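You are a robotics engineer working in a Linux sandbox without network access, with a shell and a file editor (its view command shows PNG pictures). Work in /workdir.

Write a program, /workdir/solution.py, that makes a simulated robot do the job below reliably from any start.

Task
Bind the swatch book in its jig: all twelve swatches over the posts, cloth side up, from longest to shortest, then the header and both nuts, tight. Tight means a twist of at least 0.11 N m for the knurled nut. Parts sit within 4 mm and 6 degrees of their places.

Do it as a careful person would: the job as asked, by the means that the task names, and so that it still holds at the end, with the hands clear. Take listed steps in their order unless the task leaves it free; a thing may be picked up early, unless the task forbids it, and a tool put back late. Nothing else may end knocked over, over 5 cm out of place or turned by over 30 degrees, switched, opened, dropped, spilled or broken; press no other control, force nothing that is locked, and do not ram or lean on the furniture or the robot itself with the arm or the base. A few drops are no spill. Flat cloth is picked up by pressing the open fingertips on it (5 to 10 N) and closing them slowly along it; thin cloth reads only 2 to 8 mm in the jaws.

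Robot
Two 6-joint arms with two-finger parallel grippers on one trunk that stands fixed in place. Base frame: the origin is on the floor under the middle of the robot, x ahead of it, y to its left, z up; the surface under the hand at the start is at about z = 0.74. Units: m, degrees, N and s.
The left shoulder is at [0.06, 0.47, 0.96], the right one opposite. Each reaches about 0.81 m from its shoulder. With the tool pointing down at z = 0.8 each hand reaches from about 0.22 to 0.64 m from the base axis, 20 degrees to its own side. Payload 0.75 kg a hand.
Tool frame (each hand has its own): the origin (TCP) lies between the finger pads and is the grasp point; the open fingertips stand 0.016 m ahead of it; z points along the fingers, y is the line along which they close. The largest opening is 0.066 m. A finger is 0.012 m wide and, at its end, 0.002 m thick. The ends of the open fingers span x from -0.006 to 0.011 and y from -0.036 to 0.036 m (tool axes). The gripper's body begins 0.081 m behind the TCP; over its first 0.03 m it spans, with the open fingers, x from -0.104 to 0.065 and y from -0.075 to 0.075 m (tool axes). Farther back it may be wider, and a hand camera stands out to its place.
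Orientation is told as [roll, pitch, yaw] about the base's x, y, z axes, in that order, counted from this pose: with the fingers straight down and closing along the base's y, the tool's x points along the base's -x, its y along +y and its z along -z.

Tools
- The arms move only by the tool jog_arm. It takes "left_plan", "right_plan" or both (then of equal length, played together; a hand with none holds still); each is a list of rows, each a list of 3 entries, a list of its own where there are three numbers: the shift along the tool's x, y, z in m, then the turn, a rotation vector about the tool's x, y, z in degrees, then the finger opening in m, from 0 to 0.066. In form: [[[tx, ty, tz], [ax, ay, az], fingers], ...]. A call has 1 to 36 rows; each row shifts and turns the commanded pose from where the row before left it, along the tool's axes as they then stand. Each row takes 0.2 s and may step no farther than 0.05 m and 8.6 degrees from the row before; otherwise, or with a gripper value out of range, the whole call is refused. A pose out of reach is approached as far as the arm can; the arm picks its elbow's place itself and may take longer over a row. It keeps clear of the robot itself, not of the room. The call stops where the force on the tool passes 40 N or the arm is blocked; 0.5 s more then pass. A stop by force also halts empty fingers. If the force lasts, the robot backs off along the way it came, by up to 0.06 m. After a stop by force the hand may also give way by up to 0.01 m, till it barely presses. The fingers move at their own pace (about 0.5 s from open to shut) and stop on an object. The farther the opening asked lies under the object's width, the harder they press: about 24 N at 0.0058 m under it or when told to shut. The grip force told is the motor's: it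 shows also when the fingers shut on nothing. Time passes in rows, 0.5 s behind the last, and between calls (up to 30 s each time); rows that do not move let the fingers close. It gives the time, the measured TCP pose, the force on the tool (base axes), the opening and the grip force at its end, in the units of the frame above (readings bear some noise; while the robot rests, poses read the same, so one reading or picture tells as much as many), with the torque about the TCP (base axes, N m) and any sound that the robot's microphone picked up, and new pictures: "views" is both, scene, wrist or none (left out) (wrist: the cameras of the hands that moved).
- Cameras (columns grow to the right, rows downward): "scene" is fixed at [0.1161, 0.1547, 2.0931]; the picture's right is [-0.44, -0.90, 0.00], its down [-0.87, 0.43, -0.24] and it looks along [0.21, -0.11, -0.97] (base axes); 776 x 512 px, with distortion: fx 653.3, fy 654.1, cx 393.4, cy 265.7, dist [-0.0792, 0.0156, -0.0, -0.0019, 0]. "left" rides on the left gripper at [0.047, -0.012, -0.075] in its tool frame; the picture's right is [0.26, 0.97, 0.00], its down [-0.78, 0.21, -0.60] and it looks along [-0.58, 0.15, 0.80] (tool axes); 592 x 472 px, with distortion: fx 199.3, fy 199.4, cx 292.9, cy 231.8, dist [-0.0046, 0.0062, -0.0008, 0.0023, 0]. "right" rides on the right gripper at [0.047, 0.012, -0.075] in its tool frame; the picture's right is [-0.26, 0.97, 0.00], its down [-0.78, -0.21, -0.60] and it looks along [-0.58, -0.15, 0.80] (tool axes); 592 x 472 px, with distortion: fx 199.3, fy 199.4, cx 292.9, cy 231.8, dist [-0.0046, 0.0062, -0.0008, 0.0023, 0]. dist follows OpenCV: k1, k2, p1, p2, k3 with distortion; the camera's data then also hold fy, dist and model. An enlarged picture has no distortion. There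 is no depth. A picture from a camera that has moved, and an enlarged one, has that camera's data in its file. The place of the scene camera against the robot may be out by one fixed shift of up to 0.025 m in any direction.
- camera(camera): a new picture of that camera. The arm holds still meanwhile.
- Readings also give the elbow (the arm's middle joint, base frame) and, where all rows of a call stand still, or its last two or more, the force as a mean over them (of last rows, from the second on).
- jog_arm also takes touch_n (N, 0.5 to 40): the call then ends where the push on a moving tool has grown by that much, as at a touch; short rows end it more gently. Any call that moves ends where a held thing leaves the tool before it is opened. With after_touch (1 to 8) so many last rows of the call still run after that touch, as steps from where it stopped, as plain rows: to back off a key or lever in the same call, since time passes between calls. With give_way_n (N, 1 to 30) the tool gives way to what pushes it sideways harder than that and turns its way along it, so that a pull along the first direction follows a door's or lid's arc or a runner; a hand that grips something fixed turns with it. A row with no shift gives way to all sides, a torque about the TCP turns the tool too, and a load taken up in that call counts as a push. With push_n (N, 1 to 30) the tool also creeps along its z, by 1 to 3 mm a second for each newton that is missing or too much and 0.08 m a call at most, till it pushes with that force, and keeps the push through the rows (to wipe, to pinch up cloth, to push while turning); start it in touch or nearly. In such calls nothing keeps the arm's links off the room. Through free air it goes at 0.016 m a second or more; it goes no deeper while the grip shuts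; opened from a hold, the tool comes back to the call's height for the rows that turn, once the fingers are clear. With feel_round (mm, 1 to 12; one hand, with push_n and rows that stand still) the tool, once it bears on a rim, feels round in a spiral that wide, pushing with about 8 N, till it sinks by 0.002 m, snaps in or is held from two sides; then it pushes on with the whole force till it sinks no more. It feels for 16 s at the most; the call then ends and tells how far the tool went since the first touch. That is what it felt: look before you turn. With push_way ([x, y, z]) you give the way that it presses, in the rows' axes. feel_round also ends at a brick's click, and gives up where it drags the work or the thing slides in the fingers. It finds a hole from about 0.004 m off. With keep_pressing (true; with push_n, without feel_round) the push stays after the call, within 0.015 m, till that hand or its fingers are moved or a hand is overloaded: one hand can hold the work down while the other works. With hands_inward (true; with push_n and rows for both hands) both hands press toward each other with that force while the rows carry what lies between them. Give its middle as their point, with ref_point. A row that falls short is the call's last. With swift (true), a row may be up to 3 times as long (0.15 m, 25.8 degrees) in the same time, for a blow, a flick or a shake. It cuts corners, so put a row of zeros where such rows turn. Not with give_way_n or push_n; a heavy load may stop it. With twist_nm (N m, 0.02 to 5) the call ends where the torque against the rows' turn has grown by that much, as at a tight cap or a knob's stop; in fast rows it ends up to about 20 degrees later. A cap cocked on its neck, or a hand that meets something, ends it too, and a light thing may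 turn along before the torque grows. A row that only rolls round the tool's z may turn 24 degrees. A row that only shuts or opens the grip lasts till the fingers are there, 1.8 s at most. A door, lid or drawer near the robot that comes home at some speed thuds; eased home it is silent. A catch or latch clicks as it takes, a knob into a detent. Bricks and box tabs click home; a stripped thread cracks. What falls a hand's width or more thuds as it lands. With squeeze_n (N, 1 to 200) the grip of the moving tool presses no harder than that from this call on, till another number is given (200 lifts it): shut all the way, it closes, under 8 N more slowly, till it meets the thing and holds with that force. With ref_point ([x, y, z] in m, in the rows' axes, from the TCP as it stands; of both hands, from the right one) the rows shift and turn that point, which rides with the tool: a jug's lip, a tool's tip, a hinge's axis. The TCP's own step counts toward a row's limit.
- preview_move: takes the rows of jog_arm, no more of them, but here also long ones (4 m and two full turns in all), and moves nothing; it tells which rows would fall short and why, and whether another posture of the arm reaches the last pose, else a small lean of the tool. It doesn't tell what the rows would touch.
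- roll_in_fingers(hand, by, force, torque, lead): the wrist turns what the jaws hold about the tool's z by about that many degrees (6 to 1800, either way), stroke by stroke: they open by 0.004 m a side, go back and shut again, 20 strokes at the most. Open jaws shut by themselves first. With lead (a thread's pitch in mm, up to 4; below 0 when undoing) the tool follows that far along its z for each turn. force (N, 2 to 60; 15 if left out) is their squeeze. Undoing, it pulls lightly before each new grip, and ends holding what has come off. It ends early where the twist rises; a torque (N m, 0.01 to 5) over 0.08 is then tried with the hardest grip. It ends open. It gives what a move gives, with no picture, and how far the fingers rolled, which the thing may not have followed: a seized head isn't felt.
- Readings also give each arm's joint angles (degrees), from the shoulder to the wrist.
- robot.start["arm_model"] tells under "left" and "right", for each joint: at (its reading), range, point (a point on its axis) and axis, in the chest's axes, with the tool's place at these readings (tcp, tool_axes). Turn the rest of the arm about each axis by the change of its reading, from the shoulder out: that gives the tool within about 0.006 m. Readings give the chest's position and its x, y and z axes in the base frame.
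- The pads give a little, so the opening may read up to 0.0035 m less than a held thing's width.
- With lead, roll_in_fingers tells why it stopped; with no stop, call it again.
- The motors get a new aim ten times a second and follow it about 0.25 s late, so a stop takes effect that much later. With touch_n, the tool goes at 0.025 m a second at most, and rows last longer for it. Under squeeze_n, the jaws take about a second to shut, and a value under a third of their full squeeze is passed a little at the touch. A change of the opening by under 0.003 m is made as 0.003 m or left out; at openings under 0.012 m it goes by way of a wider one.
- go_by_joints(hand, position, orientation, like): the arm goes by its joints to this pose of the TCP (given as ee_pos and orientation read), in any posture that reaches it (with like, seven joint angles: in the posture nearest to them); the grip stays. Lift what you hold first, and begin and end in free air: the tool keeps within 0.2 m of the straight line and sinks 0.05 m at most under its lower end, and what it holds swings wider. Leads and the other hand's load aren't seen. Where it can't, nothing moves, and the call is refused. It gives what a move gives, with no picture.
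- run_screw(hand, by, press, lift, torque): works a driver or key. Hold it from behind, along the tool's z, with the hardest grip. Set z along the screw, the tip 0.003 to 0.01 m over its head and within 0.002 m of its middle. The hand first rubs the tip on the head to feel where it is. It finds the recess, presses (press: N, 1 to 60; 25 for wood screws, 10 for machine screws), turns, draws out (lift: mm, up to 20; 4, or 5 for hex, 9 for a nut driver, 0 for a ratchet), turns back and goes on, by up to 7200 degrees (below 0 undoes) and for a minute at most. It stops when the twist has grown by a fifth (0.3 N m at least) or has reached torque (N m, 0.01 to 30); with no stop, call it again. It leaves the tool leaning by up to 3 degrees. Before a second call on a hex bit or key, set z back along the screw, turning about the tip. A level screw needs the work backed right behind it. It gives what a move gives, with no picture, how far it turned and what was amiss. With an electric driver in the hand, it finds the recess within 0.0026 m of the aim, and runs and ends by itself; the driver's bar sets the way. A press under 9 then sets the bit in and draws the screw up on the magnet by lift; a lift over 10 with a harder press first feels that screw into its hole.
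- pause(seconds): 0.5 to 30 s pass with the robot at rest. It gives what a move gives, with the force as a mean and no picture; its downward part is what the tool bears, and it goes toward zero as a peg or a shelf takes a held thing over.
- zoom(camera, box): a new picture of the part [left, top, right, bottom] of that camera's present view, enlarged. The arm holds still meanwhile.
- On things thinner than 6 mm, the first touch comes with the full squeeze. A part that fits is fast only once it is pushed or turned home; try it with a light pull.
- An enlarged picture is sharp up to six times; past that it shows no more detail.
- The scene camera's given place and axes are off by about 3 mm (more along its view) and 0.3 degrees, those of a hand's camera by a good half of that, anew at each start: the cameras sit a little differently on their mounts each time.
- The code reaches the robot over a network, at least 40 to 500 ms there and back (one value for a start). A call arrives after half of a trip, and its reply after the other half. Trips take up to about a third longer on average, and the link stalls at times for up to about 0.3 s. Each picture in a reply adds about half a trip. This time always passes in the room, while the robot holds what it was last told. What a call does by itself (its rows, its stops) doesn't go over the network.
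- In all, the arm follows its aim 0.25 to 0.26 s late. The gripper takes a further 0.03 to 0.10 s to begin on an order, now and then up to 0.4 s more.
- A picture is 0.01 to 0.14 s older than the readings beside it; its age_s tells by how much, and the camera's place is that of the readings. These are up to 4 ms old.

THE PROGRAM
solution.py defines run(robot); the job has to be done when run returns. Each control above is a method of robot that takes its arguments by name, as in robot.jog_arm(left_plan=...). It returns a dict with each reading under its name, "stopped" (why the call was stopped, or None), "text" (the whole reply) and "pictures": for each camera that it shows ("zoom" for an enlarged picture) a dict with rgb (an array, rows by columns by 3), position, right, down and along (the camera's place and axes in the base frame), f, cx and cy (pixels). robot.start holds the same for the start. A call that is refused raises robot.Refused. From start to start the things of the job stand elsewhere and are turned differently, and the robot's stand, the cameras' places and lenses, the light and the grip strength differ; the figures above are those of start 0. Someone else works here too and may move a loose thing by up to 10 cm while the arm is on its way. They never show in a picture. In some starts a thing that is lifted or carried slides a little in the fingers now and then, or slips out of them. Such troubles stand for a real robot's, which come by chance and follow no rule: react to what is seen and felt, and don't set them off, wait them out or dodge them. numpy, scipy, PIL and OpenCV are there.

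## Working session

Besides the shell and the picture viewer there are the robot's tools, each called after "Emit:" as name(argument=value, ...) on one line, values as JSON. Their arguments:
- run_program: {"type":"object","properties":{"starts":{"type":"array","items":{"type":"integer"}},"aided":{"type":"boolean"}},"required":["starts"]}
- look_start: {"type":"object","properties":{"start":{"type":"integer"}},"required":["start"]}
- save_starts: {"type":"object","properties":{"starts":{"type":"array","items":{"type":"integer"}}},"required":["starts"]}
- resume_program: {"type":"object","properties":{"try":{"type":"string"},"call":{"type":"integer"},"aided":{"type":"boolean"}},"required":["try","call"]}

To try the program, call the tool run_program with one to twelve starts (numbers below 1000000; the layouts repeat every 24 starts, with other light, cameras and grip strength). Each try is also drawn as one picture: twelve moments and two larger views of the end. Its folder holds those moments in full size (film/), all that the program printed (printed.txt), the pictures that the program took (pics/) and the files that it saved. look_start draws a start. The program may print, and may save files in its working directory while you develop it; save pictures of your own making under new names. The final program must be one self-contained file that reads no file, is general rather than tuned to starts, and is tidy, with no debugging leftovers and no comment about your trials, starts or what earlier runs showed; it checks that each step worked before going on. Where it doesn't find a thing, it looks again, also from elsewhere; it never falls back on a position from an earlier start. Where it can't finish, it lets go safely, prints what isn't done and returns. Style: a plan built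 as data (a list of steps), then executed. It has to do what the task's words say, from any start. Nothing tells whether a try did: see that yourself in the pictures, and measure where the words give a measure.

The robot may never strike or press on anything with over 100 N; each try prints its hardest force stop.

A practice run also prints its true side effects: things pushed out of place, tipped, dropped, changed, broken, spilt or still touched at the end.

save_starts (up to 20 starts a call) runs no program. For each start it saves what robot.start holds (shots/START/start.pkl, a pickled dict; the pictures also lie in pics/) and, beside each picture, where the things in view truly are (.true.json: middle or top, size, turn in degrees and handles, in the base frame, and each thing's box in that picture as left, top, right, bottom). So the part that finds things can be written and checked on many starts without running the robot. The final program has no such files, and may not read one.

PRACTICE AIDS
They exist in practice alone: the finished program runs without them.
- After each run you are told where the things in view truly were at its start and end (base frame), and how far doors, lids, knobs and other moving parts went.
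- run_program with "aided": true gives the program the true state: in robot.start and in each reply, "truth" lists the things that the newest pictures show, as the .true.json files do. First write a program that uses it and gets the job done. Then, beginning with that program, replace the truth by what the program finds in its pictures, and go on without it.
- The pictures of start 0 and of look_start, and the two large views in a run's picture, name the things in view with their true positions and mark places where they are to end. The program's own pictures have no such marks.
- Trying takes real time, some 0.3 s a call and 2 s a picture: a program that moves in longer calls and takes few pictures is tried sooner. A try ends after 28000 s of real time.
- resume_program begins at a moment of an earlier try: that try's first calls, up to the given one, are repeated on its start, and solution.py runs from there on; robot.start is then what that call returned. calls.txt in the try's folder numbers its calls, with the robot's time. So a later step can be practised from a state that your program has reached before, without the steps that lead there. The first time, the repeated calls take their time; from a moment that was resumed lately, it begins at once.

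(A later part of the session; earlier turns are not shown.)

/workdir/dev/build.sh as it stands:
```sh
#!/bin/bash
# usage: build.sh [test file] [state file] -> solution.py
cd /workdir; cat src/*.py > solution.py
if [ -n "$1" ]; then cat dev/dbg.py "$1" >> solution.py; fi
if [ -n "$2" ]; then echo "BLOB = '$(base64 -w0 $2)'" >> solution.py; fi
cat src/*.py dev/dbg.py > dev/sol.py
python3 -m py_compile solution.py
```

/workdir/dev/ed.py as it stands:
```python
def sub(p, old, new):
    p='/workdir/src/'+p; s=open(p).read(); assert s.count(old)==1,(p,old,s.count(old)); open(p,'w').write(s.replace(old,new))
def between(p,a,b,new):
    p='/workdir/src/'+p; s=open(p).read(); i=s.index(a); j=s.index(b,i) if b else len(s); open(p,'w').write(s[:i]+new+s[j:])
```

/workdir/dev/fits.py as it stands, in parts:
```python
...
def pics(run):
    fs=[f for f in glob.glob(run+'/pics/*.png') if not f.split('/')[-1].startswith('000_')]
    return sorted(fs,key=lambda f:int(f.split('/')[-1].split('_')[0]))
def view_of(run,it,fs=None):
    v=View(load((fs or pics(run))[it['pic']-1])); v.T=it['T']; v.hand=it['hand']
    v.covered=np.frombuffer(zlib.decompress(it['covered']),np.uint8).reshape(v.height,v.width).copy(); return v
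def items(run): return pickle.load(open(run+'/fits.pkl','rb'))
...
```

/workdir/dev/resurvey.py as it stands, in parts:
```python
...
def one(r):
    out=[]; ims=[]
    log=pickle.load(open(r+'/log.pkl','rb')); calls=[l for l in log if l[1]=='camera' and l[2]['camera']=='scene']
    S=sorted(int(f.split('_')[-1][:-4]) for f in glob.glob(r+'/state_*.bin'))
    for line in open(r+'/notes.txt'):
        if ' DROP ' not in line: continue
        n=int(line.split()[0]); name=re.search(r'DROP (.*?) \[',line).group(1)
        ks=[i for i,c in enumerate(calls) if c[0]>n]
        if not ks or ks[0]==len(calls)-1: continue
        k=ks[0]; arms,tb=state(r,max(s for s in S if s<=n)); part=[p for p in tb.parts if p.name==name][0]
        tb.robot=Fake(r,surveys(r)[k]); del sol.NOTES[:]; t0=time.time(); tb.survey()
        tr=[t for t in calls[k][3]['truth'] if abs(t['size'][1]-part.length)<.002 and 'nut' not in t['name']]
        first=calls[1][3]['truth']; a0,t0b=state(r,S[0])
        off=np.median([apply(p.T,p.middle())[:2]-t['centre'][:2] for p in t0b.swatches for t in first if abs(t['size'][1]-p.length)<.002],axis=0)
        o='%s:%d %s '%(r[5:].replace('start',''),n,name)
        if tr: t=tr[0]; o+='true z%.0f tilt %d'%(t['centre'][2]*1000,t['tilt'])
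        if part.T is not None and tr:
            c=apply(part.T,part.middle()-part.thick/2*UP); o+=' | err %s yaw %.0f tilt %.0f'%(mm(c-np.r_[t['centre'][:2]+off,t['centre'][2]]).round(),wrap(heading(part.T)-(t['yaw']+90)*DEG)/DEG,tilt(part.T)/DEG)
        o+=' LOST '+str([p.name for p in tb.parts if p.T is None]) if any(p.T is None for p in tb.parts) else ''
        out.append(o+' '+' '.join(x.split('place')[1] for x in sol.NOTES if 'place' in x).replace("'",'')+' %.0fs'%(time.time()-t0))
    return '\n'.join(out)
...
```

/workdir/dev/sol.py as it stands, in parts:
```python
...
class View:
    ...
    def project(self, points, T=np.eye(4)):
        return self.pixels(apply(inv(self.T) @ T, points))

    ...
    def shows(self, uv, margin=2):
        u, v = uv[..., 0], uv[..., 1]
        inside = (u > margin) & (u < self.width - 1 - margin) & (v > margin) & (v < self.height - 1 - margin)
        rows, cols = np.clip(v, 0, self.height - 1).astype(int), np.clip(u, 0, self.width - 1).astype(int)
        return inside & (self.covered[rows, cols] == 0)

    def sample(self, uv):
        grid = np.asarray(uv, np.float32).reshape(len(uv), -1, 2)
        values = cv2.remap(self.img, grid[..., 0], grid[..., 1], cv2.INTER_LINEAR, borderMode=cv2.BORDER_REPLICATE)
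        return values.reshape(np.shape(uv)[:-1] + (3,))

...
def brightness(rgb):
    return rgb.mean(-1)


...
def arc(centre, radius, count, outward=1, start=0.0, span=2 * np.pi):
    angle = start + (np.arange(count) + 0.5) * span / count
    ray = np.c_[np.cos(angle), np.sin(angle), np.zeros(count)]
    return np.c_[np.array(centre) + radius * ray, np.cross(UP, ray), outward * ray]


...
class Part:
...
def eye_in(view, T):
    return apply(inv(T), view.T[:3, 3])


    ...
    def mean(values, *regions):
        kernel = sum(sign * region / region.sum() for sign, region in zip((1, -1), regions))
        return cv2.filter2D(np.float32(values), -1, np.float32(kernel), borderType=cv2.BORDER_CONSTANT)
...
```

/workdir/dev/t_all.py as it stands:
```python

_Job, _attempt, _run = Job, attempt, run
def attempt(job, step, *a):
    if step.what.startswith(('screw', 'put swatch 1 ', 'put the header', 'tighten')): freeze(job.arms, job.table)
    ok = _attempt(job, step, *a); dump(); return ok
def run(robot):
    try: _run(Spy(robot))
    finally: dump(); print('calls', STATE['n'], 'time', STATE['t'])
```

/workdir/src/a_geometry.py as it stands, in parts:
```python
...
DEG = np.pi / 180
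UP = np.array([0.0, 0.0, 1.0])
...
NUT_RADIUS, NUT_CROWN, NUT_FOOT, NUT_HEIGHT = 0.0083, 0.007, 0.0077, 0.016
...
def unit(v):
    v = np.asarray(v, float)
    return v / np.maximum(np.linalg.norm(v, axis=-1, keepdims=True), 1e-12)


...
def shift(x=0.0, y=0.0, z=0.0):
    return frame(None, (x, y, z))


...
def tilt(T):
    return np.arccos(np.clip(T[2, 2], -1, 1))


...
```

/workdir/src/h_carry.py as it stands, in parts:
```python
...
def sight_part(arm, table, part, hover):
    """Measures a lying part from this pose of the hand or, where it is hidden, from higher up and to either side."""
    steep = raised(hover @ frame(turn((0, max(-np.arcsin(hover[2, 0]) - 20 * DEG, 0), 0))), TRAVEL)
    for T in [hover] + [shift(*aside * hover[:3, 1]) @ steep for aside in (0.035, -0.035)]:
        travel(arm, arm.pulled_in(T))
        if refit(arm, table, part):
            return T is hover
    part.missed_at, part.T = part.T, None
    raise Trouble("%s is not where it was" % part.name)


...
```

```bash
cd /workdir && cat > /tmp/e2.py <<'E'
from ed import *
sub('h_carry.py','''    for T in [hover] + [shift(*aside * hover[:3, 1]) @ steep for aside in (0.035, -0.035)]:
''','''    for T in [hover] + [shift(*offset) @ steep for offset in (0.035 * hover[:3, 1], -0.035 * hover[:3, 1], 0.09 * UP)]:
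''')
E
PYTHONPATH=dev python3 /tmp/e2.py && dev/build.sh dev/t_all.py; for f in runs/0[234]*/notes.txt; do awk -v f=$f '/== LEG/{leg=$0} /left the tool|not in the fingers/{ if (!(leg in seen)) print f, $1, substr(leg,1,90), "|", substr($0,1,70); seen[leg]=1}' $f; done | sed 's/runs\///; s/\/notes.txt//' | cut -c1-200
```

```text
027_start51 213 203 t292 == LEG swatch 5 right cost 0.6 lean 0 [ 469.9 -256.4  759. ] yaw 20.4 tilt [-0.   | 213 t314 !!!! Stopped('stopped in row 19 (right hand): the held thing 
028_start79 366 353 t568 == LEG swatch 12 left cost 1.9 lean 25 [553.2 161.  759. ] yaw 5.9 tilt [-0. -0.] | 366 t588 !!!! Stopped('stopped in row 1 (left hand): the held thing le
028_start82 179 135 t298 == LEG swatch 1 left cost 0.6 lean 15 [311.1 -11.8 744.9] yaw -90.1 tilt [ 0. -0. | 179 t387 !!!! Stopped('stopped in row 14 (left hand): the held thing l
031_start86 96 86 t146 == LEG swatch 2 left cost 3.0 lean 35 [484.3 250.4 759. ] yaw -8.2 tilt [ 0.  -0.1 | 96 t170 !!!! Stopped('stopped in row 17 (left hand): the held thing le
035_start93 286 276 t420 == LEG swatch 5 left cost 0.4 lean 15 [ 276.7 -133.5  745.2] yaw -90.7 tilt [ 0.  | 286 t444 !!!! Stopped('stopped in row 18 (left hand): the held thing l
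035_start96 99 92 t175 == LEG swatch 1 right cost 2.6 lean 30 [466.3 -38.6 755.1] yaw -1.6 tilt [  0.3 -2 | 99 t210 !!!! Trouble('swatch 1 is not in the fingers')
035_start97 510 503 t820 == LEG swatch 10 left cost 1.9 lean 25 [459.2 -86.5 749.6] yaw -86.5 tilt [0. 0.] | 510 t831 !!!! Trouble('swatch 10 is not in the fingers')
035_start97 531 524 t860 == LEG swatch 10 left cost 1.9 lean 25 [456.8 -86.2 749.5] yaw -86.2 tilt [0. 0.] | 531 t870 !!!! Trouble('swatch 10 is not in the fingers')
035_start97 552 545 t898 == LEG swatch 10 left cost 1.8 lean 25 [454.3 -86.9 749.8] yaw -86.0 tilt [0. 0.] | 552 t908 !!!! Trouble('swatch 10 is not in the fingers')
035_start99 332 319 t517 == LEG swatch 5 left cost 0.2 lean 10 [ 286.9 -112.8  745.6] yaw -91.2 tilt [ 0.  | 332 t544 !!!! Stopped('stopped in row 7 (left hand): the held thing le
035_start99 608 595 t924 == LEG swatch 9 left cost 0.5 lean 15 [352.7 -38.4 745.5] yaw 0.2 tilt [0. 0.]  | 608 t948 !!!! Stopped('stopped in row 10 (left hand): the held thing l
035_start99 731 724 t1111 == LEG swatch 10 left cost 1.1 lean 0 [565.1 190.1 764. ] yaw -2.1 tilt [0. 0.]  | 731 t1137 !!!! Trouble('swatch 10 is not in the fingers')
035_start99 748 741 t1144 == LEG swatch 10 left cost 1.1 lean 0 [565.1 190.1 764. ] yaw -2.1 tilt [0. 0.]  | 748 t1171 !!!! Trouble('swatch 10 is not in the fingers')
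035_start99 765 758 t1179 == LEG swatch 10 left cost 1.1 lean 0 [565.1 190.1 764. ] yaw -2.1 tilt [0. 0.]  | 765 t1205 !!!! Trouble('swatch 10 is not in the fingers')
035_start99 782 775 t1213 == LEG swatch 10 left cost 1.1 lean 0 [565.1 190.1 764. ] yaw -2.1 tilt [0. 0.]  | 782 t1246 !!!! Trouble('swatch 10 is not in the fingers')
038_start124 144 131 t195 == LEG swatch 3 left cost 0.0 lean 0 [399.  -33.6 759. ] yaw -7.8 tilt [0. 0.]  | 144 t218 !!!! Stopped('stopped in row 9 (left hand): the held thing le
038_start132 649 523 t772 == LEG the left nut left cost 0.1 lean 21 [423.8 -18.3 756.4] yaw 0.0 tilt [0. 0. | 649 t1057 !!!! Stopped('stopped in row 17 (left hand): the held thing 
040_start153 499 486 t867 == LEG swatch 10 left cost 1.8 lean 25 [ 402.2 -123.3  746.1] yaw -59.6 tilt [0.  | 499 t895 !!!! Stopped('stopped in row 1 (left hand): the held thing le
040_start161 261 251 t466 == LEG swatch 5 left cost 0.3 lean 10 [388.4   0.7 745.4] yaw 0.2 tilt [0. 0.]  | 261 t491 !!!! Stopped('stopped in row 13 (left hand): the held thing l
041_start250 63 54 t80 == LEG the left nut left cost 17.3 lean 48 [628.9  91.7 756. ] yaw 0.0 tilt [ 0. -0 | 63 t104 !!!! Stopped('stopped in row 9 (left hand): the held thing lef
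041_start250 651 642 t884 == LEG the left nut left cost 0.1 lean 90 [638.  169.7 748.5] yaw -133.2 tilt [39 | 651 t895 !!!! Stopped('stopped in row 4 (left hand): the held thing le
041_start250 748 741 t1052 == LEG the left nut left cost 0.5 lean 33 [640.1 165.8 758.6] yaw 0.0 tilt [ 0.  | 748 t1067 !!!! Trouble('the left nut is not in the fingers')
041_start250 1455 1448 t2227 == LEG the left nut left cost 0.5 lean 33 [646.4 160.4 759.2] yaw 0.0 tilt [ 0. | 1455 t2243 !!!! Trouble('the left nut is not in the fingers')
```

Emit:
run_program(starts=[274,298,261])

```text
start 274: the program ran to its end; ended at 2150 s after 1126 calls; force stops 0; side effects: none; picture: runs/042_start274/film.png
truly, at the start (base frame, m): black swatch middle [0.408, -0.071, 0.756], turned -80.0 degrees; brown swatch middle [0.401, 0.383, 0.756], turned -76.0 degrees; red swatch middle [0.423, -0.158, 0.756], turned -80.0 degrees; orange swatch middle [0.422, 0.297, 0.756], turned -76.0 degrees; yellow swatch middle [0.438, -0.245, 0.756], turned -80.0 degrees; green swatch middle [0.443, 0.212, 0.756], turned -76.0 degrees; teal swatch middle [0.595, -0.128, 0.756], turned -80.0 degrees; blue swatch middle [0.592, 0.339, 0.756], turned -76.0 degrees; purple swatch middle [0.58, -0.042, 0.756], turned -80.0 degrees; pink swatch middle [0.61, -0.215, 0.756], turned -80.0 degrees; beige swatch middle [0.571, 0.424, 0.756], turned -76.0 degrees; white swatch middle [0.613, 0.253, 0.756], turned -76.0 degrees; book header middle [0.36, 0.113, 0.745], turned -110.0 degrees; knurled nut middle [0.625, 0.086, 0.748], turned 139.0 degrees; knurled nut middle [0.724, -0.188, 0.748], turned -106.0 degrees; swatch book back middle [0.502, 0.07, 0.791], turned -90.0 degrees
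truly, at the end (base frame, m): black swatch middle [0.503, 0.072, 0.757], turned -91.0 degrees; brown swatch middle [0.509, 0.072, 0.762], turned -91.0 degrees; red swatch middle [0.514, 0.072, 0.767], turned -91.0 degrees; orange swatch middle [0.519, 0.072, 0.772], turned -91.0 degrees; yellow swatch middle [0.523, 0.073, 0.777], turned -91.0 degrees; green swatch middle [0.528, 0.072, 0.782], turned -92.0 degrees; teal swatch middle [0.533, 0.072, 0.787], turned -91.0 degrees; blue swatch middle [0.538, 0.072, 0.792], turned -91.0 degrees; purple swatch middle [0.543, 0.072, 0.797], turned -91.0 degrees; pink swatch middle [0.548, 0.072, 0.802], turned -91.0 degrees; beige swatch middle [0.553, 0.072, 0.807], turned -91.0 degrees; white swatch middle [0.558, 0.072, 0.812], turned -91.0 degrees; book header middle [0.567, 0.072, 0.819], turned -91.0 degrees; knurled nut middle [0.577, 0.091, 0.832], turned 94.0 degrees; knurled nut middle [0.577, 0.051, 0.832], turned 58.0 degrees
Trouble with the step 'put the header over the posts': the header is not where it was
The book is bound.
calls 1126 time 2144.2

start 298: the program ran to its end; ended at 1558 s after 1062 calls; force stops 0; side effects: none; picture: runs/042_start298/film.png
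truly, at the start (base frame, m): black swatch middle [0.407, -0.072, 0.756], turned -80.0 degrees; brown swatch middle [0.402, 0.383, 0.756], turned -76.0 degrees; red swatch middle [0.422, -0.158, 0.756], turned -80.0 degrees; orange swatch middle [0.422, 0.297, 0.756], turned -76.0 degrees; yellow swatch middle [0.437, -0.245, 0.756], turned -80.0 degrees; green swatch middle [0.443, 0.212, 0.756], turned -76.0 degrees; teal swatch middle [0.595, -0.129, 0.756], turned -80.0 degrees; blue swatch middle [0.592, 0.338, 0.756], turned -76.0 degrees; purple swatch middle [0.58, -0.042, 0.756], turned -80.0 degrees; pink swatch middle [0.61, -0.215, 0.756], turned -80.0 degrees; beige swatch middle [0.572, 0.424, 0.756], turned -76.0 degrees; white swatch middle [0.613, 0.253, 0.756], turned -76.0 degrees; book header middle [0.36, 0.113, 0.745], turned -110.0 degrees; knurled nut middle [0.625, 0.085, 0.748], turned 139.0 degrees; knurled nut middle [0.724, -0.189, 0.748], turned -106.0 degrees; swatch book back middle [0.502, 0.07, 0.791], turned -90.0 degrees
truly, at the end (base frame, m): black swatch middle [0.505, 0.072, 0.757], turned -91.0 degrees; brown swatch middle [0.509, 0.072, 0.762], turned -91.0 degrees; red swatch middle [0.514, 0.072, 0.767], turned -91.0 degrees; orange swatch middle [0.519, 0.072, 0.772], turned -91.0 degrees; yellow swatch middle [0.524, 0.072, 0.777], turned -91.0 degrees; green swatch middle [0.529, 0.072, 0.782], turned -91.0 degrees; teal swatch middle [0.535, 0.07, 0.787], turned -91.0 degrees; blue swatch middle [0.539, 0.072, 0.792], turned -92.0 degrees; purple swatch middle [0.544, 0.072, 0.797], turned -91.0 degrees; pink swatch middle [0.55, 0.071, 0.802], turned -91.0 degrees; beige swatch middle [0.555, 0.071, 0.807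], turned -91.0 degrees; white swatch middle [0.559, 0.071, 0.812], turned -92.0 degrees; book header middle [0.569, 0.071, 0.819], turned -92.0 degrees; knurled nut middle [0.578, 0.09, 0.832], turned 80.0 degrees; knurled nut middle [0.578, 0.05, 0.832], turned -89.0 degrees
Trouble with the step 'put swatch 1 over the posts': the header is not where it was
Trouble with the step 'put swatch 3 over the posts': stopped in row 16 (left hand): the held thing left the tool; the commanded pose is now the measured one
The book is bound.
calls 1062 time 1555.7

start 261: the program ran to its end; ended at 1477 s after 990 calls; force stops 0; side effects: none; picture: runs/042_start261/film.png
truly, at the start (base frame, m): black swatch middle [0.367, -0.049, 0.756], turned -95.0 degrees; brown swatch middle [0.374, 0.401, 0.756], turned -88.0 degrees; red swatch middle [0.36, -0.136, 0.756], turned -95.0 degrees; orange swatch middle [0.377, 0.313, 0.756], turned -88.0 degrees; yellow swatch middle [0.352, -0.224, 0.756], turned -95.0 degrees; green swatch middle [0.379, 0.225, 0.756], turned -88.0 degrees; teal swatch middle [0.534, -0.151, 0.756], turned -95.0 degrees; blue swatch middle [0.552, 0.318, 0.756], turned -88.0 degrees; purple swatch middle [0.541, -0.063, 0.756], turned -95.0 degrees; pink swatch middle [0.527, -0.238, 0.756], turned -95.0 degrees; beige swatch middle [0.549, 0.406, 0.756], turned -88.0 degrees; white swatch middle [0.554, 0.23, 0.756], turned -88.0 degrees; book header middle [0.294, 0.031, 0.745], turned 174.0 degrees; knurled nut middle [0.577, 0.101, 0.748], turned 164.0 degrees; knurled nut middle [0.664, -0.144, 0.748], turned -20.0 degrees; swatch book back middle [0.452, 0.07, 0.791], turned -90.0 degrees
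truly, at the end (base frame, m): black swatch middle [0.455, 0.071, 0.757], turned -91.0 degrees; brown swatch middle [0.459, 0.071, 0.762], turned -91.0 degrees; red swatch middle [0.464, 0.071, 0.767], turned -91.0 degrees; orange swatch middle [0.47, 0.07, 0.772], turned -91.0 degrees; yellow swatch middle [0.475, 0.071, 0.777], turned -91.0 degrees; green swatch middle [0.48, 0.07, 0.782], turned -91.0 degrees; teal swatch middle [0.484, 0.071, 0.787], turned -91.0 degrees; blue swatch middle [0.49, 0.071, 0.792], turned -91.0 degrees; purple swatch middle [0.494, 0.071, 0.797], turned -91.0 degrees; pink swatch middle [0.499, 0.071, 0.802], turned -91.0 degrees; beige swatch middle [0.505, 0.071, 0.807], turned -91.0 degrees; white swatch middle [0.509, 0.071, 0.812], turned -92.0 degrees; book header middle [0.519, 0.07, 0.819], turned -92.0 degrees; knurled nut middle [0.529, 0.089, 0.832], turned 132.0 degrees; knurled nut middle [0.528, 0.049, 0.832], turned 2.0 degrees
The book is bound.
calls 990 time 1475.1
```

```bash
cd /workdir && for r in 274 298; do echo "--- $r"; grep -n "== LEG\|!!!!\|shown\|refit the .* nut\|STEP\|  down" runs/042_start$r/notes.txt | grep -v "down .*{}$" | cut -c1-190 | head -75; done
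```

```text
--- 274
1:0 t0 ==== STEP take the arms out of the camera's view 0
2:2 t4 ==== STEP find the parts 0
3:9 t4 ==== STEP locate the left hand 0
14:27 t56 ==== STEP locate the right hand 0
25:46 t98 ==== STEP look the table over 0
26:54 t104 ==== STEP clear the ground round the jig 0
27:54 t104 == LEG the left nut left cost 14.9 lean 51 [623.2  94.2 756. ] yaw 0.0 tilt [0. 0.] STOP [704. 340. 756.] yaw -60.0 tilt [0. 0.]
28:56 t122   shown 0.0
29:58 t125   shown 1.0
31:58 t125   refit the left nut [0.2 0.2 0.9] [-0.5 -0.6 -0. ]
32:61 t130   shown 0.0
33:63 t134   shown 0.0
34:65 t137   shown 1.0
36:65 t137   refit the left nut [ 0.6 -0.2 -0.5] [-0.2 -0.6 -0. ]
46:80 t164   shown 1.0
48:80 t164   refit the left nut [ 1.2 -0.5  0.3] [-0.1 -0.2  0. ]
49:80 t164 ==== STEP put swatch 1 over the posts 0
50:80 t164 == LEG the header left cost 1.8 lean 0 [367.  119.6 750. ] yaw -20.3 tilt [-0.1 -0.1] STOP [368. 471. 750.] yaw -90.0 tilt [0. 0.]
64:96 t197 == LEG swatch 1 right cost 0.8 lean 5 [478.5 -49.9 759. ] yaw 9.6 tilt [0. 0.] STOP [312. -14. 745.] yaw -90.0 tilt [0. 0.]
78:113 t232 == LEG swatch 1 left cost 0.6 lean 15 [311.9 -11.9 744.3] yaw -90.1 tilt [ 0. -0.] 
139:151 t304 ==== STEP put swatch 2 over the posts 0
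140:151 t304 == LEG swatch 2 left cost 0.8 lean 15 [467.5 408.  759. ] yaw 13.4 tilt [0. 0.] 
182:179 t347 ==== STEP put swatch 3 over the posts 0
183:179 t347 == LEG swatch 3 right cost 0.8 lean 5 [ 483.4 -138.1  759. ] yaw 9.5 tilt [-0.  0.] STOP [344.6 -21.8 745. ] yaw -75.0 tilt [0. 0.]
197:196 t383 == LEG swatch 3 left cost 0.7 lean 15 [343.  -21.8 744.2] yaw -75.2 tilt [0. 0.] 
239:225 t431 ==== STEP put swatch 4 over the posts 0
240:225 t431 == LEG swatch 4 left cost 0.8 lean 15 [478.5 320.  759. ] yaw 13.5 tilt [ 0. -0.] 
279:252 t471 ==== STEP put swatch 5 over the posts 0
280:252 t471 == LEG swatch 5 right cost 1.1 lean 5 [ 488.3 -226.3  759. ] yaw 9.5 tilt [-0.  0.] STOP [334.  -12.2 745. ] yaw -75.0 tilt [0. 0.]
294:269 t506 == LEG swatch 5 left cost 0.9 lean 20 [333.8 -11.3 744.7] yaw -75.2 tilt [0. 0.] 
368:305 t583 ==== STEP put swatch 6 over the posts 0
369:305 t583 == LEG swatch 6 left cost 1.0 lean 20 [489.2 232.2 759. ] yaw 13.3 tilt [0. 0.] 
409:333 t621 ==== STEP put swatch 7 over the posts 0
410:333 t621 == LEG swatch 7 right cost 2.0 lean 25 [ 635.9 -111.9  759. ] yaw 9.4 tilt [0. 0.] STOP [350.   98.1 745. ] yaw 60.0 tilt [0. 0.]
424:350 t659 == LEG swatch 7 left cost 1.1 lean 20 [351.3  99.8 744.8] yaw 59.4 tilt [0. 0.] 
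468:381 t716 ==== STEP put swatch 8 over the posts 0
469:381 t716 == LEG swatch 8 left cost 1.2 lean 20 [629.  356.2 759. ] yaw 13.3 tilt [0.1 0.1] 
504:406 t754 ==== STEP put swatch 9 over the posts 0
505:406 t754 == LEG swatch 9 right cost 2.8 lean 30 [611.3 -27.  759. ] yaw 9.1 tilt [0.  0.1] STOP [360.8  11.2 745. ] yaw -15.0 tilt [0. 0.]
519:423 t789 == LEG swatch 9 left cost 1.3 lean 20 [362.1  10.8 744.8] yaw -15.4 tilt [0. 0.] 
554:449 t832 ==== STEP put swatch 10 over the posts 0
555:449 t832 == LEG swatch 10 right cost 1.8 lean 15 [ 635.9 -201.   759. ] yaw 9.4 tilt [-0.   0.1] STOP [365.  20. 745.] yaw -0.0 tilt [0. 0.]
569:466 t868 == LEG swatch 10 left cost 1.4 lean 20 [365.9  19.8 744.6] yaw 0.2 tilt [0. 0.] 
631:490 t911 ==== STEP put swatch 11 over the posts 0
632:490 t911 == LEG swatch 11 left cost 1.6 lean 25 [594.  438.4 759. ] yaw 13.5 tilt [0. 0.] 
671:516 t955 ==== STEP put swatch 12 over the posts 0
672:516 t955 == LEG swatch 12 left cost 1.7 lean 25 [630.1 265.9 759. ] yaw 13.7 tilt [-0.  -0.1] 
711:543 t1002 ==== STEP put the header over the posts 0
712:543 t1002 == LEG the header left cost 1.9 lean 25 [369.8 471.5 749.5] yaw -90.2 tilt [ 0. -0.] 
789:551 t1022 !!!! Trouble('the header is not where it was')
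792:561 t1032 ==== STEP put the header over the posts 1
794:563 t1046 == LEG the header left cost 1.9 lean 25 [321.5 453.5 750. ] yaw -90.8 tilt [ 0. -0.] 
847:589 t1100 ==== STEP screw the left nut down 0
848:589 t1100 == LEG the left nut left cost 0.5 lean 33 [702.7 339.7 756.3] yaw 0.0 tilt [-0. -0.] 
849:591 t1106   shown 1.0
851:591 t1106   refit the left nut [ 1.   0.1 -0.5] [-0.1 -0.4 -0. ]
852:593 t1108   shown 1.0
854:593 t1108   refit the left nut [0.  0.1 0.1] [ 0.1 -0.2 -0. ]
1009:744 t1436 ==== STEP tighten the left nut 0
1043:776 t1484 ==== STEP screw the right nut down 0
1044:776 t1484 == LEG the right nut right cost 3.0 lean 45 [ 721.6 -179.6  756. ] yaw 0.0 tilt [-0. -0.] STOP [ 360. -120.  756.] yaw 150.0 tilt [0. 0.]
1045:779 t1498   shown 1.0
1047:779 t1498   refit the right nut [-0.   0.2 -0.5] [ 0.4 -0.   0. ]
1048:781 t1500   shown 1.0
1050:781 t1500   refit the right nut [ 0.1 -0.2  0.2] [ 0.2 -0.  -0. ]
1058:793 t1522   shown 1.0
1060:793 t1522   refit the right nut [-1.2 -2.7  0.8] [ 0.  -0.1 -0. ]
1061:793 t1522 == LEG the right nut left cost 1.3 lean 36 [ 362.4 -118.2  756.8] yaw 150.0 tilt [0. 0.] 
1062:796 t1535   shown 1.0
1064:796 t1535   refit the right nut [-0.8 -0.2 -0.9] [ 0.1  0.5 -0. ]
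1065:798 t1537   shown 1.0
1067:798 t1537   refit the right nut [-0.1 -0.1  0.2] [-0.1  0.2 -0. ]
1290:998 t1962 ==== STEP tighten the right nut 0
1333:1039 t2022 ==== STEP retighten the left nut 0
1371:1074 t2073 ==== STEP retighten the right nut 0
--- 298
1:0 t0 ==== STEP take the arms out of the camera's view 0
2:2 t4 ==== STEP find the parts 0
3:9 t4 ==== STEP locate the left hand 0
14:27 t44 ==== STEP locate the right hand 0
25:46 t79 ==== STEP look the table over 0
26:54 t84 ==== STEP clear the ground round the jig 0
27:54 t84 == LEG the left nut left cost 14.5 lean 51 [625.3  87.1 756. ] yaw 0.0 tilt [ 0. -0.] STOP [704. 320. 756.] yaw -60.0 tilt [0. 0.]
28:56 t99   shown 0.0
29:58 t101   shown 1.0
31:58 t101   refit the left nut [ 0.6 -0.1  0.4] [-0.4 -0.7 -0. ]
32:61 t105   shown 0.0
33:63 t108   shown 0.21
34:65 t110   shown 1.0
36:65 t110   refit the left nut [-0.1  0.2 -0.3] [-0.1 -0.6 -0. ]
52:78 t130   shown 1.0
54:78 t130   refit the left nut [ 0.3  1.8 -0.4] [-0.2 -0.3 -0. ]
55:78 t130 ==== STEP put swatch 1 over the posts 0
56:78 t130 == LEG the header left cost 1.8 lean 0 [369.3 112.1 750. ] yaw -20.2 tilt [-0. -0.] STOP [368. 451. 750.] yaw -90.0 tilt [0. 0.]
133:86 t149 !!!! Trouble('the header is not where it was')
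136:96 t157 ==== STEP put swatch 1 over the posts 1
137:96 t157 == LEG the header left cost 1.9 lean 0 [334.5  71.  750. ] yaw -19.2 tilt [0. 0.] STOP [352. 451. 750.] yaw -90.0 tilt [0. 0.]
151:112 t190 == LEG swatch 1 right cost 0.7 lean 5 [481.  -57.2 759. ] yaw 9.8 tilt [-0.  0.] STOP [339.2 -31.5 745. ] yaw -75.0 tilt [0. 0.]
165:129 t218 == LEG swatch 1 left cost 0.6 lean 15 [339.3 -30.5 745.3] yaw -74.9 tilt [0. 0.] 
212:161 t256 ==== STEP put swatch 2 over the posts 0
214:163 t259 == LEG swatch 2 left cost 0.8 lean 15 [469.6 400.2 759. ] yaw 13.9 tilt [-0.  -0.1] 
258:193 t291 ==== STEP put swatch 3 over the posts 0
259:193 t291 == LEG swatch 3 right cost 0.9 lean 5 [ 486.  -145.7  759. ] yaw 9.6 tilt [-0.1  0.1] STOP [336.6 -21.8 745. ] yaw -75.0 tilt [0. 0.]
273:210 t319 == LEG swatch 3 left cost 0.7 lean 15 [336.2 -21.6 745.1] yaw -75.1 tilt [0. 0.] 
283:220 t341 !!!! Stopped('stopped in row 16 (left hand): the held thing left the tool; the commanded pose is now the measured one')
286:232 t350 ==== STEP put swatch 3 over the posts 1
287:232 t350 == LEG swatch 3 left cost 2.0 lean 0 [540.   86.5 770.4] yaw -0.3 tilt [0. 0.] STOP [360.  155.4 745. ] yaw 60.0 tilt [0. 0.]
298:242 t372   down 2.5 [-0.1 -1.4 -0.2] {'swatch 1': np.float64(6.4)}
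309:257 t391 == LEG swatch 3 left cost 0.7 lean 15 [361.7 155.1 744.7] yaw 59.8 tilt [0. 0.] 
353:287 t422 ==== STEP put swatch 4 over the posts 0
354:287 t422 == LEG swatch 4 left cost 0.8 lean 15 [480.5 312.5 759. ] yaw 13.6 tilt [ 0. -0.] 
392:313 t449 ==== STEP put swatch 5 over the posts 0
393:313 t449 == LEG swatch 5 right cost 0.9 lean 0 [ 491.  -234.3  759. ] yaw 9.2 tilt [-0.1  0.2] STOP [ 342.  -132.2  745. ] yaw -75.0 tilt [0. 0.]
407:330 t478 == LEG swatch 5 left cost 0.9 lean 20 [ 343.3 -133.1  745.7] yaw -75.2 tilt [0. 0.] 
446:358 t514 ==== STEP put swatch 6 over the posts 0
447:358 t514 == LEG swatch 6 left cost 1.0 lean 20 [491.4 224.8 759. ] yaw 13.5 tilt [-0.  0.] 
486:385 t541 ==== STEP put swatch 7 over the posts 0
487:385 t541 == LEG swatch 7 right cost 1.9 lean 25 [ 638.6 -119.4  759. ] yaw 9.8 tilt [0.1 0. ] STOP [ 350.  -118.1  745. ] yaw -60.0 tilt [0. 0.]
501:402 t571 == LEG swatch 7 left cost 1.1 lean 20 [ 351.1 -115.9  745.8] yaw -60.2 tilt [0. 0.] 
536:428 t605 ==== STEP put swatch 8 over the posts 0
537:428 t605 == LEG swatch 8 left cost 1.2 lean 20 [630.7 348.6 759. ] yaw 13.6 tilt [0.1 0. ] 
572:453 t631 ==== STEP put swatch 9 over the posts 0
573:453 t631 == LEG swatch 9 right cost 2.7 lean 30 [613.8 -34.4 759. ] yaw 10.0 tilt [ 0.  -0.1] STOP [370.   0. 745.] yaw -0.0 tilt [0. 0.]
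589:472 t661 == LEG swatch 9 left cost 1.3 lean 20 [370.1   0.2 744.9] yaw -0.3 tilt [0. 0.] 
625:499 t693 ==== STEP put swatch 10 over the posts 0
626:499 t693 == LEG swatch 10 right cost 1.7 lean 15 [ 638.8 -208.8  759. ] yaw 9.8 tilt [0.1 0. ] STOP [ 348.5 -120.5  745. ] yaw -45.0 tilt [0. 0.]
640:516 t722 == LEG swatch 10 left cost 1.5 lean 25 [ 347.7 -119.5  745.7] yaw -44.9 tilt [0. 0.] 
678:543 t760 ==== STEP put swatch 11 over the posts 0
679:543 t760 == LEG swatch 11 left cost 1.6 lean 25 [595.6 430.4 759. ] yaw 13.6 tilt [0.1 0. ] 
726:565 t788 ==== STEP put swatch 12 over the posts 0
727:565 t788 == LEG swatch 12 left cost 1.7 lean 25 [631.9 258.6 759. ] yaw 13.5 tilt [-0.  0.] 
753:585 t810 ==== STEP put the header over the posts 0
754:585 t810 == LEG the header left cost 1.9 lean 25 [351.9 452.6 749.3] yaw -90.1 tilt [ 0. -0.] 
797:605 t837 ==== STEP screw the left nut down 0
798:605 t837 == LEG the left nut left cost 0.5 lean 33 [704.6 321.8 755.6] yaw 0.0 tilt [-0. -0.] 
799:607 t842   shown 1.0
801:607 t842   refit the left nut [ 0.8  0.  -1.3] [-0.2 -0.3 -0. ]
802:609 t844   shown 1.0
804:609 t844   refit the left nut [0.3 0.4 0.7] [-0.1 -0.2  0. ]
933:734 t1091 ==== STEP tighten the left nut 0
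975:774 t1134 ==== STEP screw the right nut down 0
976:774 t1134 == LEG the right nut right cost 3.0 lean 45 [ 724.1 -187.1  756. ] yaw 0.0 tilt [-0.  0.] STOP [ 360. -140.  756.] yaw -0.0 tilt [0. 0.]
977:777 t1148   shown 1.0
979:777 t1148   refit the right nut [ 0.3 -0.   0.5] [ 0.1 -0.2  0. ]
980:779 t1149   shown 1.0
982:779 t1149   refit the right nut [ 0.2  0.3 -0.5] [ 0.1 -0.1 -0. ]
990:791 t1166   shown 1.0
992:791 t1166   refit the right nut [0.3 0.3 1.1] [ 0.  -0.6 -0. ]
993:791 t1166 == LEG the right nut left cost 1.4 lean 36 [ 360.3 -139.7  757.1] yaw 0.0 tilt [0. 0.] 
994:794 t1177   shown 1.0
996:794 t1177   refit the right nut [-0.6  0.3 -0.8] [-0.4 -0.3 -0. ]
```

```bash
cd /workdir && cat > /tmp/hole.py <<'E'
import sys; sys.path.insert(0,'/workdir/dev')
from fits import *
R=[]
for run in sorted(glob.glob('runs/03[6-9]_start*')+glob.glob('runs/04*_start*')):
    try: its=items(run)
    except Exception: continue
    fs=pics(run)
    calls=[int(l.split()[0]) for l in open(run+'/notes.txt') if 'refit the' in l and 'nut' in l and 'False' not in l]
    for n in calls:
        L=[i for i in its if i['n']==n and i['name']=='locate']; it=L[-1] if len(L)!=5 else L[0]
        T=it['result']
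        if tilt(T)>45*DEG: continue
        v=view_of(run,it,fs)
        if v.shows(v.project(arc((0,0,0),NUT_CROWN,24)[:,:3],T)).mean()<.7: continue
        face,hole=(np.concatenate([brightness(v.sample(v.project(arc((0,0,0),r,24)[:,:3],T))) for r in radii]) for radii in ((0.0048,0.0058),(0.001,0.002,0.0028)))
        R.append((np.percentile(hole,20)/np.percentile(face,30),np.percentile(hole,50)/np.percentile(face,30),run[5:],n,unit(eye_in(v,T))[2]))
R.sort(); print(len(R))
for r in R[:50]: print('%.2f %.2f %s %d facing %.2f'%r)
E
python3 /tmp/hole.py
```

```text
421
0.06 0.10 041_start250 803 facing 0.50
0.07 0.10 041_start250 1569 facing 0.47
0.07 0.09 041_start250 1469 facing 0.54
0.07 0.09 041_start250 745 facing 0.58
0.07 0.09 041_start250 885 facing 0.58
0.07 0.09 041_start250 965 facing 0.59
0.08 0.10 041_start250 1046 facing 0.57
0.08 0.10 041_start250 1486 facing 0.53
0.08 0.09 041_start250 667 facing 0.58
0.08 0.10 041_start250 1373 facing 0.57
0.09 0.10 041_start250 762 facing 0.54
0.10 0.12 041_start250 789 facing 0.68
0.10 0.12 041_start250 1452 facing 0.58
0.11 0.14 041_start250 1467 facing 0.67
0.12 0.14 041_start250 760 facing 0.72
0.12 0.15 041_start250 1567 facing 0.70
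0.12 0.15 041_start250 1482 facing 0.72
0.12 0.16 041_start250 951 facing 0.73
0.13 0.16 041_start250 731 facing 0.71
0.13 0.17 041_start250 1113 facing 0.70
0.14 0.17 041_start250 1438 facing 0.73
0.14 0.18 041_start250 801 facing 0.73
0.16 0.21 041_start250 1032 facing 0.75
0.16 0.20 041_start250 1371 facing 0.74
0.16 0.19 041_start250 665 facing 0.72
0.16 0.22 041_start250 743 facing 0.74
0.17 0.21 041_start250 963 facing 0.74
0.17 0.19 041_start250 1484 facing 0.72
0.18 0.21 041_start250 1450 facing 0.74
0.20 0.23 041_start250 1044 facing 0.78
0.20 0.24 041_start250 883 facing 0.79
0.22 0.37 041_start250 871 facing 0.72
0.97 0.99 040_start151 622 facing 0.52
0.97 0.99 038_start134 456 facing 0.46
0.97 0.99 041_start225 56 facing 0.54
0.97 0.99 039_start146 631 facing 0.51
0.98 1.00 040_start153 56 facing 0.53
0.98 0.99 038_start134 442 facing 0.54
0.98 0.99 040_start153 875 facing 0.65
0.98 0.99 039_start137 730 facing 0.55
0.98 1.01 038_start129 756 facing 0.51
0.98 1.00 041_start237 78 facing 0.80
0.98 1.02 038_start129 70 facing 0.42
0.98 0.99 040_start191 765 facing 0.74
0.98 0.99 039_start135 58 facing 0.65
0.98 1.00 040_start150 679 facing 0.63
0.98 0.99 039_start138 618 facing 0.63
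0.98 1.00 041_start216 436 facing 0.60
0.98 1.02 036_start120 543 facing 0.55
0.98 1.00 038_start129 754 facing 0.66
```

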